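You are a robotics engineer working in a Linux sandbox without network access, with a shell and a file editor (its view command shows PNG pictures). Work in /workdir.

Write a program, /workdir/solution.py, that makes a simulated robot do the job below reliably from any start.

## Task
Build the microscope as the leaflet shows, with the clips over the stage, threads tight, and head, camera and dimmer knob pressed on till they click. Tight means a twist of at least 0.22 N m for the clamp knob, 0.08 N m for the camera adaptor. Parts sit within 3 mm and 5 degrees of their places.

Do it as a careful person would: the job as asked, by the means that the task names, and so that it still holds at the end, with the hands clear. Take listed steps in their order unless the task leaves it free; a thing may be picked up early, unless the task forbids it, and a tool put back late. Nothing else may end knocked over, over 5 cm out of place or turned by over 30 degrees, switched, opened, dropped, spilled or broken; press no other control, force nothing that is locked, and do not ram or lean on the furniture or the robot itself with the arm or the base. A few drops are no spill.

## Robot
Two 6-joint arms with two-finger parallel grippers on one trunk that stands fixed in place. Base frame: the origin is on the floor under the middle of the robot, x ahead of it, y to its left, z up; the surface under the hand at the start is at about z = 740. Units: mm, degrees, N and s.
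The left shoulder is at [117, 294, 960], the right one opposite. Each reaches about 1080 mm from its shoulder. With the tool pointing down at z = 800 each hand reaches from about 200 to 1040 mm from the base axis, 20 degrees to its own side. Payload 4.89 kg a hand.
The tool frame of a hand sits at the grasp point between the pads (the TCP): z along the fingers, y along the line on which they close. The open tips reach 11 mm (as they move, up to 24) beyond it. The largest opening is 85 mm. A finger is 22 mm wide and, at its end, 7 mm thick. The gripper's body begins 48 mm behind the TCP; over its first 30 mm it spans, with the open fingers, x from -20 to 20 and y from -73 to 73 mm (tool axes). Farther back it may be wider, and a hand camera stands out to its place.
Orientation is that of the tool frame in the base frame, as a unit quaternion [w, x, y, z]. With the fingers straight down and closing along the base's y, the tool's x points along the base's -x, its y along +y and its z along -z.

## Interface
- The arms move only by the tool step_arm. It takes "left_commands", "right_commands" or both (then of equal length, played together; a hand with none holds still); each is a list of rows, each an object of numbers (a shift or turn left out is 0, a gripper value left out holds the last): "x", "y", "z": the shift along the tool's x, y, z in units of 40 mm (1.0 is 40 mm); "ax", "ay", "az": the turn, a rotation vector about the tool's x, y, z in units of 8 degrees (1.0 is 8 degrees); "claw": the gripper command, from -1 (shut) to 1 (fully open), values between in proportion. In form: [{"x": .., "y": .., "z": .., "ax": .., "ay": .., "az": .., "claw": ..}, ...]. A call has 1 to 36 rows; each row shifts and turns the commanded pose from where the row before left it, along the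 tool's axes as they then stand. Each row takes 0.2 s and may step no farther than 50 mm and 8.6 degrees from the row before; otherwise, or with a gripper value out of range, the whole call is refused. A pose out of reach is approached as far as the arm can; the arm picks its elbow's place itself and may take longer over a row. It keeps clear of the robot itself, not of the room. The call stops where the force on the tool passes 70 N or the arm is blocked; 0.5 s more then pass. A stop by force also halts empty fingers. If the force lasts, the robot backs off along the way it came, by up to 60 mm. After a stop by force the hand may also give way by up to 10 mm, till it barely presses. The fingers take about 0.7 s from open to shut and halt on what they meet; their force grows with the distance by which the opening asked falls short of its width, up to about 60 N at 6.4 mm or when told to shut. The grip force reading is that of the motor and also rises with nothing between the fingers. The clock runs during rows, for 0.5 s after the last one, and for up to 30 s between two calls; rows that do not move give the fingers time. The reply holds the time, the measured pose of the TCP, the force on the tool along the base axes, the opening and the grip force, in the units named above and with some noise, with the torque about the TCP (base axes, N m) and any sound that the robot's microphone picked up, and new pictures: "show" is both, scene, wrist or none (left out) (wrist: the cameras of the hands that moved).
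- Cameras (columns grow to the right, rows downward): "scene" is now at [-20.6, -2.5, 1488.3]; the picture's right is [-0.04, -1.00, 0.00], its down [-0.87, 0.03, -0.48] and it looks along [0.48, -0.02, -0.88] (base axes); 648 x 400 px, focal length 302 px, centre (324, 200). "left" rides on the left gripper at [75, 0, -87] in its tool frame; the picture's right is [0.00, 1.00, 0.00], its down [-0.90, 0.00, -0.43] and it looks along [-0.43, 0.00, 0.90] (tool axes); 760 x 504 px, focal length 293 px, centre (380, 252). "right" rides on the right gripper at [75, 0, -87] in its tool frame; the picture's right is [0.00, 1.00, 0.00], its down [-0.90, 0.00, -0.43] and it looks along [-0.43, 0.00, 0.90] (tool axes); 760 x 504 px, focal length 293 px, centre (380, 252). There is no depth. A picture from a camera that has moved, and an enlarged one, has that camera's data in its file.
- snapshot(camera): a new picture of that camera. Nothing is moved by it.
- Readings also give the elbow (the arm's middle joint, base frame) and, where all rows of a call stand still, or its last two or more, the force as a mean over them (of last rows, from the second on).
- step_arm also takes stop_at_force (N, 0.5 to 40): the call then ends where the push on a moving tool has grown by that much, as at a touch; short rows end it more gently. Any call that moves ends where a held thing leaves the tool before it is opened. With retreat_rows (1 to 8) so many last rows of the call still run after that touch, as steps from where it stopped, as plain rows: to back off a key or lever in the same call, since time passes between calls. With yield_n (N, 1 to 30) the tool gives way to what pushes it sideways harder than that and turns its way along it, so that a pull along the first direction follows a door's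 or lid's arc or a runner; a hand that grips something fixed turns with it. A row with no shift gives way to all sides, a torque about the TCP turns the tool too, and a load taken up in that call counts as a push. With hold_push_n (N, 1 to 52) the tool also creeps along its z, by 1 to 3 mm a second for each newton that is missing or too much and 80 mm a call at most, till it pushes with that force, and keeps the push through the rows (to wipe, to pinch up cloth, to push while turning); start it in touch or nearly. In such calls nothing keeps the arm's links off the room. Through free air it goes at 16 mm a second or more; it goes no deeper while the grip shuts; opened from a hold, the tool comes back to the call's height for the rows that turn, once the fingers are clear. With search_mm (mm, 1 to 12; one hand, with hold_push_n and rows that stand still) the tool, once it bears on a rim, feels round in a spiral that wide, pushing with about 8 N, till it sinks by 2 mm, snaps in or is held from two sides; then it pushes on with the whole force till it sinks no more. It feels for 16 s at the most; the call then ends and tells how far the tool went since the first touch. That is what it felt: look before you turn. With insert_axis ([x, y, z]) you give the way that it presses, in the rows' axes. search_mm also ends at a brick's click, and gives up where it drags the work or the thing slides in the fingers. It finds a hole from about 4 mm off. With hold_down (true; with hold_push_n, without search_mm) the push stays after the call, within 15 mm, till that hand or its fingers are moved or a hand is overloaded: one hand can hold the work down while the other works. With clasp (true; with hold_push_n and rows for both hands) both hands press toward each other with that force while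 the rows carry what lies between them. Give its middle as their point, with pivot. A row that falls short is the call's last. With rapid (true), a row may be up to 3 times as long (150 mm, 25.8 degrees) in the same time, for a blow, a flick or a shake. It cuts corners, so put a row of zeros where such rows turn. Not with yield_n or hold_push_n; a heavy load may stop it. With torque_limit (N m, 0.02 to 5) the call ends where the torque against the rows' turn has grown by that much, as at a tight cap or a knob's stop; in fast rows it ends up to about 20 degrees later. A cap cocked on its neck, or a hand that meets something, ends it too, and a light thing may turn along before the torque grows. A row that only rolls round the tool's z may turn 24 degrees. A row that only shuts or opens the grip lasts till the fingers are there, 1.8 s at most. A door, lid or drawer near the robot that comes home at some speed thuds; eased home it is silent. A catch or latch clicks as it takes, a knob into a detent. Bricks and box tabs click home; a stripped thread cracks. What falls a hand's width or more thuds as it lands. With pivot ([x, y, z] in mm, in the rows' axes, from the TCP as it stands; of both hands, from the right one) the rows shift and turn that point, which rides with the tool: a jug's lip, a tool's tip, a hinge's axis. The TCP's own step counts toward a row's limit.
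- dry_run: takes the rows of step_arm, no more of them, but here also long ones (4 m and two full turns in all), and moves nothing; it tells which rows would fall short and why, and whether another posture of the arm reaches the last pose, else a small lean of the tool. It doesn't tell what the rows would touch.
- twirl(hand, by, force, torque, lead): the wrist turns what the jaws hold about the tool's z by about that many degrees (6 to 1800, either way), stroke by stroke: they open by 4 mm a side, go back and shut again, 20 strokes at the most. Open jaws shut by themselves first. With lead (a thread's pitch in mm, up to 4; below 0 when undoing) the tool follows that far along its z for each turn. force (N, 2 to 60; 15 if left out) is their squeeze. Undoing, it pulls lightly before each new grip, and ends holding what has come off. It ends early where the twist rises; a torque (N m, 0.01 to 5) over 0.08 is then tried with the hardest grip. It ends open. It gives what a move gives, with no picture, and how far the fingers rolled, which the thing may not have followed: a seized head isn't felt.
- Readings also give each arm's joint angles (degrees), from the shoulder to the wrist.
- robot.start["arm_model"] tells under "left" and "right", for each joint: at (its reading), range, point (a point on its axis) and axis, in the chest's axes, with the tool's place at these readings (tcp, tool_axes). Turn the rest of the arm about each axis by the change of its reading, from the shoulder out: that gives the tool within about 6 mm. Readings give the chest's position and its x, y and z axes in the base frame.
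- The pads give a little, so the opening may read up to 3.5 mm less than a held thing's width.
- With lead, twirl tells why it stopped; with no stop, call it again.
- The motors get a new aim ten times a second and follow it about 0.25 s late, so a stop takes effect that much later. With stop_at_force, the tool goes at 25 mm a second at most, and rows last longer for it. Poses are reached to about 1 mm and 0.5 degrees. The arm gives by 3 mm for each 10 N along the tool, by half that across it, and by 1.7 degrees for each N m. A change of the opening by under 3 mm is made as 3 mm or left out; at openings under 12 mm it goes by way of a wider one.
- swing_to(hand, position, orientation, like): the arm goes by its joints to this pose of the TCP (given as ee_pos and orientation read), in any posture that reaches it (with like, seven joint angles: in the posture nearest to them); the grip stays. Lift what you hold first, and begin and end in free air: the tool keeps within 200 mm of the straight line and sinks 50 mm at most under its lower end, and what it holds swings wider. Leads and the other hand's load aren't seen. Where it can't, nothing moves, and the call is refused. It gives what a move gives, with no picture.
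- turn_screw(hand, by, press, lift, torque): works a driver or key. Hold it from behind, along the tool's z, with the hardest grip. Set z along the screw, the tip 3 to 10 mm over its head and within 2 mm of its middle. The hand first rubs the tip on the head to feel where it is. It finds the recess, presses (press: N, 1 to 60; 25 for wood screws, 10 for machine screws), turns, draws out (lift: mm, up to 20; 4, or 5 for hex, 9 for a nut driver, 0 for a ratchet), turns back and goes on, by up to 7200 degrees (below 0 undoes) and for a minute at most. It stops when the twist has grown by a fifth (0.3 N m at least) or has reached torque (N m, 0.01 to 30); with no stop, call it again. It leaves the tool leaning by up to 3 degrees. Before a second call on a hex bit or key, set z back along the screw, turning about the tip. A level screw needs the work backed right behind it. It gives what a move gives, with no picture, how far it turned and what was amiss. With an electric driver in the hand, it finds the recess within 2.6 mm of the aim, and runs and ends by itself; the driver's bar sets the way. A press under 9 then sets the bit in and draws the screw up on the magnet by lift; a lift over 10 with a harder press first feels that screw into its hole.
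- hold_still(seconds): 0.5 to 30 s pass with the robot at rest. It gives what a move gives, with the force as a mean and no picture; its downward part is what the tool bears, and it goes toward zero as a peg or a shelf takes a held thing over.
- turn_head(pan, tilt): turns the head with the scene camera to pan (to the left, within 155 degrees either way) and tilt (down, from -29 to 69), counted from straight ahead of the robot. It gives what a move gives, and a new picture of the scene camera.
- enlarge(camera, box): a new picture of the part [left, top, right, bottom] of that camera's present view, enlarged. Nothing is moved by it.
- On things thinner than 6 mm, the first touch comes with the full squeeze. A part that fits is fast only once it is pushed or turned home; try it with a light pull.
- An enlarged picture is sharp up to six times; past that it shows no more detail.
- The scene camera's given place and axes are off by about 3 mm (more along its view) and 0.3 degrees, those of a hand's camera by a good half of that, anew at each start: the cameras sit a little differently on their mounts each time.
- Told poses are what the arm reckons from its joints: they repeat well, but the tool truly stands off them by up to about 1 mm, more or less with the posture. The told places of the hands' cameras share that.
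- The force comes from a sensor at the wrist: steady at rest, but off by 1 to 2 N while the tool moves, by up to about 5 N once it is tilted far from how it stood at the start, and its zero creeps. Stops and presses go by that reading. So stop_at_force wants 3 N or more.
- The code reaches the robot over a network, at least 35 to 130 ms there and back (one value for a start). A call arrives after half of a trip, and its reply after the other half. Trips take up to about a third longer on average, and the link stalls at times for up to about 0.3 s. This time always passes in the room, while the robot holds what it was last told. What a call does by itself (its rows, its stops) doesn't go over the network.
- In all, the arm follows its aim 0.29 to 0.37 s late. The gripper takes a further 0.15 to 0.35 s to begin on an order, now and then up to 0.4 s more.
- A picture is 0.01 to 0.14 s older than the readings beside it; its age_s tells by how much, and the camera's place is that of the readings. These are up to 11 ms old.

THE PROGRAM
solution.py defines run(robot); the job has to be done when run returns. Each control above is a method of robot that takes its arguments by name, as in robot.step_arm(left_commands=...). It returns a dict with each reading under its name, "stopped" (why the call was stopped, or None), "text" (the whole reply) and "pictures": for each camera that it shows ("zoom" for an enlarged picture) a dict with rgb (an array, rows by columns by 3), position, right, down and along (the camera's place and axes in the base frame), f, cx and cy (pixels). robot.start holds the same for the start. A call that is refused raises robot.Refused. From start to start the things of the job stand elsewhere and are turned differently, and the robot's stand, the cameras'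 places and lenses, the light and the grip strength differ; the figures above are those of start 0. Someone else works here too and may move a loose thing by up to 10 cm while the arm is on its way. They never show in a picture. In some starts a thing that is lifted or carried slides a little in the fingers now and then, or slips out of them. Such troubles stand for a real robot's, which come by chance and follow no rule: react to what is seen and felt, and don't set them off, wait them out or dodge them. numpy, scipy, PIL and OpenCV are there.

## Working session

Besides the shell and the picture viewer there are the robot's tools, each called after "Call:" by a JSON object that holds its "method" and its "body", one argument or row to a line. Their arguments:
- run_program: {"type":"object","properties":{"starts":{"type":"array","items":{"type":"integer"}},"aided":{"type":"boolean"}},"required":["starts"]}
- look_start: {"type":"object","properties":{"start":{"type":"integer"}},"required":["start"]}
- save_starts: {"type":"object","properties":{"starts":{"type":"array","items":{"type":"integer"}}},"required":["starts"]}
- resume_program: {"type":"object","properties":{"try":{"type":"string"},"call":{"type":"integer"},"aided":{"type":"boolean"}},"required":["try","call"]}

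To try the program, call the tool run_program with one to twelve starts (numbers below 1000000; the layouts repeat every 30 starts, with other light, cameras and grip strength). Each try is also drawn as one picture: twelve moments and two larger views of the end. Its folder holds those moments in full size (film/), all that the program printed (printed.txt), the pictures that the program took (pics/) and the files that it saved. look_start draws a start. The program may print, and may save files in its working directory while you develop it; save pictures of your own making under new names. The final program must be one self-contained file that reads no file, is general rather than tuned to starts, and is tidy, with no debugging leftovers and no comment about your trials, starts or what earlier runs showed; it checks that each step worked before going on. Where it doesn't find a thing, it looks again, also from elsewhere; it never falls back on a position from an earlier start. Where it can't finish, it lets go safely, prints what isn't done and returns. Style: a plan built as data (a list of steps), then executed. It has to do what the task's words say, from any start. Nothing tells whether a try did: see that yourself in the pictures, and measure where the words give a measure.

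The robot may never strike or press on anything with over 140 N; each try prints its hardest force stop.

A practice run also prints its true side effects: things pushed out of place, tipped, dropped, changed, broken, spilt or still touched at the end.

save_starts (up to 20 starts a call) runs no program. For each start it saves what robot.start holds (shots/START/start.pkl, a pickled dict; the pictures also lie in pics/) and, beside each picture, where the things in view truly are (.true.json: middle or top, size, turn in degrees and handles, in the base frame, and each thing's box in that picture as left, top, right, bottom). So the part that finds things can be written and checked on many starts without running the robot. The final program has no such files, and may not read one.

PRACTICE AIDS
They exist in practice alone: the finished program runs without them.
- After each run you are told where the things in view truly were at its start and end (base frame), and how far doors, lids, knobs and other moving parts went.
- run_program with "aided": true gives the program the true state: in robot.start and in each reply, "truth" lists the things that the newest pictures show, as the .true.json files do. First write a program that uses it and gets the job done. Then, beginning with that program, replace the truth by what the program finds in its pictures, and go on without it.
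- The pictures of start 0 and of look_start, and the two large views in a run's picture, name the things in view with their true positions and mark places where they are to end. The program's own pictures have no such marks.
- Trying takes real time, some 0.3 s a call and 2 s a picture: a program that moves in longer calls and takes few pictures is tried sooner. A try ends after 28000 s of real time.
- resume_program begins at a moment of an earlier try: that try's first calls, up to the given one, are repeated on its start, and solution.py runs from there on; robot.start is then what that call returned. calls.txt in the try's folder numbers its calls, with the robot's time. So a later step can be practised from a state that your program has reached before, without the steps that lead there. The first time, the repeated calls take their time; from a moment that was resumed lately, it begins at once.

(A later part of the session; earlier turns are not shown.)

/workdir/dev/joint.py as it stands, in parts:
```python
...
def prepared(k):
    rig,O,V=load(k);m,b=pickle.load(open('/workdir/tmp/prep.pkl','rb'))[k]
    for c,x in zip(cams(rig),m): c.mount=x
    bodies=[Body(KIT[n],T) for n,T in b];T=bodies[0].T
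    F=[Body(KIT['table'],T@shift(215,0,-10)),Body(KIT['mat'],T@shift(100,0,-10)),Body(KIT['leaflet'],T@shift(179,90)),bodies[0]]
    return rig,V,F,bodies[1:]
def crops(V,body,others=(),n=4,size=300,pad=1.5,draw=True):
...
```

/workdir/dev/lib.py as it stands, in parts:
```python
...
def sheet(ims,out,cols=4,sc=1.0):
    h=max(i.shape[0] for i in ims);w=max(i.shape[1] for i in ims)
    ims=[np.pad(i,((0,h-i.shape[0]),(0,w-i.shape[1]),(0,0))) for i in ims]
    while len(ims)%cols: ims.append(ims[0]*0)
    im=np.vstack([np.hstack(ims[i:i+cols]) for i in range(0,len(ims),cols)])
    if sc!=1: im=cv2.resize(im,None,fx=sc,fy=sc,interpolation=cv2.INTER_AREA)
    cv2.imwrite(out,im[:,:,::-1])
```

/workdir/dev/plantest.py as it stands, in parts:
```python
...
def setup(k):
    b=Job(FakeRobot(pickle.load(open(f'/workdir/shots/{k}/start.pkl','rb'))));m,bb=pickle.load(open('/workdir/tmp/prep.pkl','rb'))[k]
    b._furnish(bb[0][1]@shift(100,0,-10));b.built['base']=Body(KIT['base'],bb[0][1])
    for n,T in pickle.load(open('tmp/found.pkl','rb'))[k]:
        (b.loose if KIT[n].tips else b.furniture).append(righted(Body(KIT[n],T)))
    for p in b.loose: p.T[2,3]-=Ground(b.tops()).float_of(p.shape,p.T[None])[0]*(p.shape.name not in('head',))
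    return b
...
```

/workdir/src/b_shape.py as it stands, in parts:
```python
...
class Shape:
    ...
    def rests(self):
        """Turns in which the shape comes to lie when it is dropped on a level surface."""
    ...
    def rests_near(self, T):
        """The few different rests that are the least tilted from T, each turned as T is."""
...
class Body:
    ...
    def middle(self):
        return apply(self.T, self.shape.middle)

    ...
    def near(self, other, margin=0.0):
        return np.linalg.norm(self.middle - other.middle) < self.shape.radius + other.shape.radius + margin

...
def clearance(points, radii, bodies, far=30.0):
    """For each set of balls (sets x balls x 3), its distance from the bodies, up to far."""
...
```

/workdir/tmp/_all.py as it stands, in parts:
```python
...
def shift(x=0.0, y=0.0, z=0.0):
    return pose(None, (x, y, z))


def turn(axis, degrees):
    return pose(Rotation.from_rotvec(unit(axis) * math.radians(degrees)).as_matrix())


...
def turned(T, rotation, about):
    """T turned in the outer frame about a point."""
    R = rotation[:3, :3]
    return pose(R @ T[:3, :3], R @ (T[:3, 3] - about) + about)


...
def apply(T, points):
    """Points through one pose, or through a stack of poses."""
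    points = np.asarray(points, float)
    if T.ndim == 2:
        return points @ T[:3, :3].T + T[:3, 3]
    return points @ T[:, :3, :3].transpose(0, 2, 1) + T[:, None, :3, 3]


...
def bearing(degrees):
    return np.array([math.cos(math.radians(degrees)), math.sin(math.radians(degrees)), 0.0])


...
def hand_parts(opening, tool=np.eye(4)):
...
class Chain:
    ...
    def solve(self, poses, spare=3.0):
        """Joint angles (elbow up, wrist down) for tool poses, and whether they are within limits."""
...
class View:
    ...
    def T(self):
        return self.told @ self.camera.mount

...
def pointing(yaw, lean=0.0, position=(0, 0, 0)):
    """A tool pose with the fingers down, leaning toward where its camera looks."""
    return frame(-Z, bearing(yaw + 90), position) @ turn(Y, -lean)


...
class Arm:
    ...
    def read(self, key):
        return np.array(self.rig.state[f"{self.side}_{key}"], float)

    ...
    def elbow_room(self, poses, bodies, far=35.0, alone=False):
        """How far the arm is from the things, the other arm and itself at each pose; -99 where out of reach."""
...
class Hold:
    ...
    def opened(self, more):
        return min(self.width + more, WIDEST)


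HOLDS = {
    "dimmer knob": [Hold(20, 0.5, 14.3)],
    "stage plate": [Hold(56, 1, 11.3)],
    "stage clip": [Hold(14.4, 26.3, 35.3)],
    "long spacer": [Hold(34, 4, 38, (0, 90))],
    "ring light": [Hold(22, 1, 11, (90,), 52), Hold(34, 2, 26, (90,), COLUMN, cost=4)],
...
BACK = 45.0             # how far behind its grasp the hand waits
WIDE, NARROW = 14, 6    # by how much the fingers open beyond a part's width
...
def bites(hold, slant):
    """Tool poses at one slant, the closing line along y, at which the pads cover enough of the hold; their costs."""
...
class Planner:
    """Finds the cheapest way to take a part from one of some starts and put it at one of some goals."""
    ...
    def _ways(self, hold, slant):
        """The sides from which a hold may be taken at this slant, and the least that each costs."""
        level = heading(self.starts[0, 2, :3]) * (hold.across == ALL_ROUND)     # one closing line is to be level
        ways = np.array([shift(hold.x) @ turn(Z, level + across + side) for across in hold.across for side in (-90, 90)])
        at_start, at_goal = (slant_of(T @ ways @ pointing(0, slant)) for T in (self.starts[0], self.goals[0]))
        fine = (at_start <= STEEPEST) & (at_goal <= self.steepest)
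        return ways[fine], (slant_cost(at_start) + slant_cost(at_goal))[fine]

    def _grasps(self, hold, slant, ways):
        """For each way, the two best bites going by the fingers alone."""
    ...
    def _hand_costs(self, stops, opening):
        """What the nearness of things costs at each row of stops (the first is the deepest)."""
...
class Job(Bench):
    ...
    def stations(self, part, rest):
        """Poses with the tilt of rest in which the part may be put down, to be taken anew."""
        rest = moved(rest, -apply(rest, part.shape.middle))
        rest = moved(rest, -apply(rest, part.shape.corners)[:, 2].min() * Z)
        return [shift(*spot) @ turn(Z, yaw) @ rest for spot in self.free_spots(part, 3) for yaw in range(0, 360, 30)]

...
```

```bash
cd /workdir && cat tmp/o1 | tail -14; cat > dev/t.py <<'E'
exec(open('/workdir/dev/plantest.py').read().split("if __name__")[0])
b=setup(0)
L,R=b.arms
print(L.chain.points,L.chain.limits)
def mp(arm,lean=0,dirn=0):
    print(arm.side,lean,dirn)
    for x in range(440,160,-30):
        row=''
        for y in range(480,-1,-30):
            P=np.array([turned(pointing(yaw,0,(x,y,775)),turn(bearing(dirn+90),lean),np.array([x,y,775])) for yaw in range(0,360,45)])
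            r=arm.elbow_room(P,b.stand,alone=True);row+=' %d'%(r>4).sum() if r.max()>-99 else ' .'
        print(x,row)
mp(L);mp(R)
for pk in [pointing(0,0,(600,520,1300)),pointing(90,0,(150,600,1300)),pointing(90,0,(250,580,1200))]:
    L.parking=pk;print(L.chain.solve(pk[None]));mp(R)
E
OMP_NUM_THREADS=1 python dev/t.py
```

```text
0 column washer 0 [ 254. -110.  756.] left cost 9.8 open 14 slants [0. 0.] tip z 0.6 cam 180 to tilt 0 at [489.  25. 894.] True 34.4s
0 clamp knob 2 [350. 336. 764.] right cost 7.3 open 14 slants [15. 15.] tip z 7.5 cam -78 to tilt 0 at [480. 295. 752.] False 5.0s
0 clamp knob 0 [480. 295. 762.] left cost 3.8 open 14 slants [0. 0.] tip z 5.0 cam 22 to tilt 0 at [489.  25. 902.] True 5.2s
0 zoom body 2 [333. 183. 791.] left cost 3.3 open 14 slants [2. 0.] tip z 53.0 cam 90 to tilt 0 at [394.  25. 838.] True 0.2s
0 head 1 [ 508. -140.  779.] right cost 3.0 open 14 slants [1. 0.] tip z 21.0 cam 180 to tilt 0 at [394.  25. 902.] True 0.1s
0 camera adaptor 87 [ 613. -258.  767.] right cost 15.2 open 14 slants [42. 45.] tip z 11.0 cam 108 to tilt 0 at [ 254. -110.  752.] False 1.7s
0 camera adaptor 0 [ 254. -110.  769.] left cost 3.8 open 14 slants [0. 0.] tip z 7.0 cam 180 to tilt 0 at [410.  25. 943.] True 1.9s
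0 camera 1 [411. -89. 771.] right cost 3.3 open 14 slants [1. 0.] tip z 17.0 cam -114 to tilt 0 at [410.  25. 967.] True 0.3s
0 left eye tube 0 [ 595. -197.  772.] right cost 3.7 open 14 slants [0. 0.] tip z 21.0 cam -45 to tilt 0 at [372.  59. 927.] True 0.3s
0 right eye tube 5 [ 252. -287.  772.] left cost 6.1 open 14 slants [5. 0.] tip z 22.0 cam 29 to tilt 0 at [372.  -9. 927.] True 1.1s
0 left eyepiece 2 [ 284. -202.  772.] right cost 5.3 open 14 slants [16. 15.] tip z 20.3 cam -87 to tilt 0 at [372.  59. 950.] True 1.1s
0 right eyepiece 1 [354. -92. 772.] right cost 3.8 open 14 slants [1. 0.] tip z 20.0 cam -137 to tilt 0 at [372.  -9. 950.] True 0.3s
0 left eye cup 1 [ 434. -231.  762.] right cost 4.9 open 14 slants [1. 0.] tip z 6.1 cam -8 to tilt 0 at [372.  59. 977.] True 0.2s
0 right eye cup 1 [ 535. -272.  762.] right cost 4.8 open 14 slants [1. 0.] tip z 6.1 cam 76 to tilt 0 at [372.  -9. 977.] True 0.2s
[[  60.   420.1  960.1]
 [ 116.6  294.2  960.1]
 [  30.   398.9 1383.6]
 [ 384.4  558.2 1332. ]
 [ 436.5  442.4 1332. ]
 [ 527.7  483.5 1232. ]] [[-170.  170.]
 [ -95.  112.]
 [   2.  146.]
 [ -66.  273.]
 [  20.  160.]
 [-175.  175.]]
left 0 0
440  8 8 8 8 8 7 7 7 7 8 8 8 8 8 8 8 8
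410  . . . . . . . 7 7 8 8 8 8 8 8 8 8
380  . . . . . . . . . 8 8 8 8 8 8 8 7
350  . . . . . . . . . . . 8 8 8 8 7 7
320  . . . . . . . . . . . . 8 8 8 7 7
290  . . . . . . . . . . . . . 8 7 7 7
260  . . . . . . . . . . . . . 7 7 7 7
230  . . . . . . . . . . . . . . 7 7 7
200  . . . . . . . . . . . . . . 7 7 8
170  . . . . . . . . . . . . . . . 8 8
right 0 0
440  . . 8 8 8 8 7 7 7 7 7 7 7 7 7 8 8
410  . . 8 8 8 8 8 8 7 7 7 7 7 7 7 7 8
380  . . 8 8 8 8 8 8 8 7 7 7 7 7 7 7 7
350  . 8 8 8 8 8 8 8 8 8 7 7 7 7 7 7 7
320  . 8 8 8 8 8 8 8 8 8 8 8 7 7 7 7 7
290  . 8 8 0 0 8 8 8 8 8 8 8 8 7 7 7 7
260  8 0 0 0 0 0 0 7 8 8 8 8 8 8 7 7 7
230  0 0 0 0 0 0 0 0 0 6 7 8 8 8 8 8 7
200  0 0 0 0 0 0 0 0 0 0 7 8 8 8 8 8 8
170  0 0 0 0 0 0 0 0 0 0 0 7 8 8 8 8 8
(array([[-24.6 ,  10.36,  54.93,  65.29,  90.  , -24.6 ]]), array([ True]))
right 0 0
440  . . 8 8 8 8 7 7 7 7 7 7 7 7 7 8 8
410  . . 8 8 8 8 8 8 7 7 7 7 7 7 7 7 8
380  . . 8 8 8 8 8 8 8 7 7 7 7 7 7 7 7
350  . 8 8 8 8 8 8 8 8 8 7 7 7 7 7 7 7
320  . 8 8 8 8 8 8 8 8 8 8 8 7 7 7 7 7
290  . 0 0 0 0 8 8 8 8 8 8 8 8 7 7 7 7
260  0 0 0 0 0 0 0 7 8 8 8 8 8 8 7 7 7
230  0 0 0 0 0 0 0 0 0 6 7 8 8 8 8 8 7
200  0 0 0 0 0 0 0 0 0 0 7 8 8 8 8 8 8
170  0 0 . 0 0 0 0 0 0 0 0 7 8 8 8 8 8
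(array([[-105.19,  -37.24,   88.82,   51.58,   90.  ,  -15.2 ]]), array([ True]))
right 0 0
440  . . 8 8 8 8 7 7 7 7 7 7 7 7 7 8 8
410  . . 8 8 8 8 8 8 7 7 7 7 7 7 7 7 8
380  . . 8 8 8 8 8 8 8 7 7 7 7 7 7 7 7
350  . 0 0 8 8 8 8 8 8 8 7 7 7 7 7 7 7
320  . 0 0 0 0 0 8 8 8 8 8 8 7 7 7 7 7
290  . 0 0 0 0 0 0 8 8 8 8 8 8 7 7 7 7
260  0 0 0 0 0 0 0 0 8 8 8 8 8 8 7 7 7
230  . . 0 0 0 0 0 0 8 8 8 8 8 8 8 8 7
200  0 . . . 0 0 0 0 8 8 8 8 8 8 8 8 8
170  0 . 0 0 0 0 0 0 8 8 8 8 8 8 8 8 8
(array([[-72.73, -37.05, 105.69,  68.64,  90.  ,  17.26]]), array([ True]))
right 0 0
440  . . 8 8 8 8 7 7 7 7 7 7 7 7 7 8 8
410  . . 8 8 8 8 8 8 7 7 7 7 7 7 7 7 8
380  . . 8 8 8 8 8 8 8 7 7 7 7 7 7 7 7
350  . 0 0 7 7 8 8 8 8 8 7 7 7 7 7 7 7
320  . 0 0 0 0 6 7 8 8 8 8 8 7 7 7 7 7
290  . 0 0 0 0 0 0 7 8 8 8 8 8 7 7 7 7
260  0 0 0 0 0 0 0 0 0 8 8 8 8 8 7 7 7
230  0 0 0 0 0 0 0 0 0 0 8 8 8 8 8 8 7
200  0 0 . . . 0 0 0 0 0 8 8 8 8 8 8 8
170  0 0 0 . 0 . . 0 0 0 0 8 8 8 8 8 8
```

```bash
cd /workdir && cat > dev/why.py <<'E'
def why(b,p,goals,rise=25,steep=62):
    P=Planner(b,p,[p.T],goals,rise,steep)
    for hold in HOLDS[p.shape.name]:
      for slant in range(-165,181,15):
        ways,c=P._ways(hold,slant)
        if not len(ways) or not len(bites(hold,slant)[1]): continue
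        g,own=P._grasps(hold,slant,ways)
        if not len(g): print(slant,len(ways),'no bite');continue
        pts=apply(np.linalg.inv(g),p.shape.skin).astype('f4');sr=clearance(pts,0.,hand_parts(hold.width+8),4.)
        ps=p.T@g;stops=[ps,ps@shift(z=-18),ps@shift(z=-BACK),shift(z=15)@ps,shift(z=30)@ps]
        h=P._hand_costs(stops,hold.opened(NARROW))
        rooms=[np.min([a.elbow_room(q,P.things+P.floor,alone=True) for q in (ps,stops[-1],ps@shift(z=-60))],0) for a in b.arms]
        ok=np.isfinite(h)&(sr>.7)
        print(slant,len(ways),len(g),'self',(sr>.7).sum(),'hand',ok.sum(),'arm',[r[ok].round().tolist()[:8] for r in rooms])
E
cat > dev/t.py <<'E'
exec(open('/workdir/dev/plantest.py').read().split("if __name__")[0]);exec(open('dev/why.py').read())
for k,xy in ((0,(275,337)),(19,(306,329))):
    b=setup(k);p=min(b.loose,key=lambda p:np.linalg.norm(p.middle[:2]-xy));print(p.T)
    why(b,p,b.stations(p,p.shape.rests_near(p.T)[0]))
print(np.array([r[2,:3] for r in p.shape.rests_near(p.T)]))
u=p.shape.rests[:,2,:3].round(1);print(*zip(*np.unique(u,axis=0,return_counts=True)))
E
OMP_NUM_THREADS=1 python dev/t.py
```

```text
[[ -0.94  -0.27   0.22 286.52]
 [  0.2    0.07   0.98 315.88]
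 [ -0.28   0.96  -0.01 759.36]
 [  0.     0.     0.     1.  ]]
-150 2 2 self 2 hand 0 arm [[], []]
-135 6 1 self 1 hand 1 arm [[-99.0], [-8.0]]
-120 7 4 self 4 hand 4 arm [[-99.0, -99.0, -99.0, -99.0], [-35.0, -35.0, 21.0, 21.0]]
-105 8 4 self 4 hand 4 arm [[-99.0, -99.0, -99.0, -99.0], [-49.0, -48.0, 10.0, 9.0]]
-90 8 6 self 6 hand 6 arm [[-99.0, -99.0, -99.0, -99.0, -99.0, -99.0], [-99.0, -99.0, -49.0, -50.0, -14.0, -13.0]]
-75 8 3 self 3 hand 3 arm [[-99.0, -99.0, -99.0], [-99.0, -99.0, -16.0]]
-60 6 2 self 2 hand 2 arm [[-99.0, -99.0], [-99.0, -99.0]]
-45 6 2 self 2 hand 2 arm [[-99.0, -99.0], [-99.0, -99.0]]
-30 2 4 self 4 hand 0 arm [[], []]
30 2 4 self 4 hand 4 arm [[-99.0, -99.0, -99.0, -99.0], [-99.0, -99.0, -99.0, -99.0]]
45 6 2 self 2 hand 2 arm [[-99.0, -99.0], [-99.0, -99.0]]
60 6 2 self 2 hand 2 arm [[-99.0, -99.0], [-99.0, -99.0]]
75 8 3 self 3 hand 3 arm [[-99.0, -99.0, -99.0], [-5.0, -4.0, -16.0]]
90 8 6 self 6 hand 6 arm [[-99.0, -99.0, -99.0, -99.0, -99.0, -99.0], [-90.0, -89.0, -50.0, -50.0, -14.0, -13.0]]
105 8 4 self 4 hand 4 arm [[-99.0, -99.0, -99.0, -99.0], [-49.0, -48.0, 10.0, 9.0]]
120 7 4 self 4 hand 4 arm [[-99.0, -99.0, -99.0, -99.0], [-35.0, -35.0, 20.0, 21.0]]
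135 6 1 self 1 hand 1 arm [[-99.0], [-8.0]]
150 2 2 self 2 hand 0 arm [[], []]
[[  0.97   0.07   0.25 285.87]
 [  0.25  -0.01  -0.97 342.37]
 [ -0.07   1.    -0.02 758.15]
 [  0.     0.     0.     1.  ]]
-150 3 no bite
-135 7 no bite
-120 7 no bite
-105 9 no bite
-90 9 no bite
-75 9 no bite
-60 7 no bite
-45 7 2 self 2 hand 0 arm [[], []]
-30 1 2 self 2 hand 0 arm [[], []]
30 1 2 self 2 hand 0 arm [[], []]
45 7 2 self 2 hand 0 arm [[], []]
60 7 no bite
75 9 no bite
90 9 no bite
105 9 no bite
120 7 no bite
135 7 no bite
150 3 no bite
[[-0.07  1.   -0.01]
 [ 0.73  0.68  0.02]
 [-0.41  0.54  0.74]]
(array([-0.4,  0.5,  0.7]), np.int64(1)) (array([-0.1, -1. ,  0. ]), np.int64(36)) (array([-0.1,  1. ,  0. ]), np.int64(34)) (array([-0.,  0., -1.]), np.int64(8)) (array([0., 1., 0.]), np.int64(2)) (array([ 0.1, -1. ,  0. ]), np.int64(3)) (array([0.1, 1. , 0. ]), np.int64(1)) (array([0.2, 1. , 0. ]), np.int64(1)) (array([0.4, 0.9, 0. ]), np.int64(1)) (array([ 0.5, -0.9,  0. ]), np.int64(2)) (array([ 0.5, -0.8,  0. ]), np.int64(2)) (array([0.5, 0.8, 0. ]), np.int64(1)) (array([0.5, 0.9, 0. ]), np.int64(1)) (array([ 0.7, -0.7,  0. ]), np.int64(1)) (array([0.7, 0.7, 0. ]), np.int64(1)) (array([ 0.8, -0.6,  0. ]), np.int64(1)) (array([0.8, 0.5, 0. ]), np.int64(1)) (array([ 0.9, -0.4,  0. ]), np.int64(2)) (array([ 1. , -0.2,  0. ]), np.int64(1))
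```

```bash
cd /workdir && cat > dev/t.py <<'E'
exec(open('/workdir/dev/plantest.py').read().split("if __name__")[0])
ims=[]
for k,xy in ((19,(306,329)),(19,(283,250)),(5,(591,-193)),(5,(319,137))):
    b=setup(k);p=min(b.loose,key=lambda p:np.linalg.norm(p.middle[:2]-xy));rig,V,F,B=prepared(k)
    print([(o.shape.name,o.middle.round()) for o in b.bodies if o.near(p,10) and o.shape.spacing<4])
    c=crops(V[1:],p,n=4,pad=2.5,size=330);ims+=c+[c[0]*0]*(4-len(c))
sheet(ims,'tmp/a.png')
E
OMP_NUM_THREADS=1 python dev/t.py
```

```text
[('clip rack', array([319., 261., 759.])), ('stage clip', array([306., 329., 757.]))]
[('clip rack', array([319., 261., 759.])), ('short spacer', array([283., 250., 759.]))]
[('base', array([519., -26., 832.])), ('head', array([ 591., -193.,  794.])), ('eye tube', array([ 539., -224.,  771.]))]
[('stage clip', array([319., 137., 753.]))]
```

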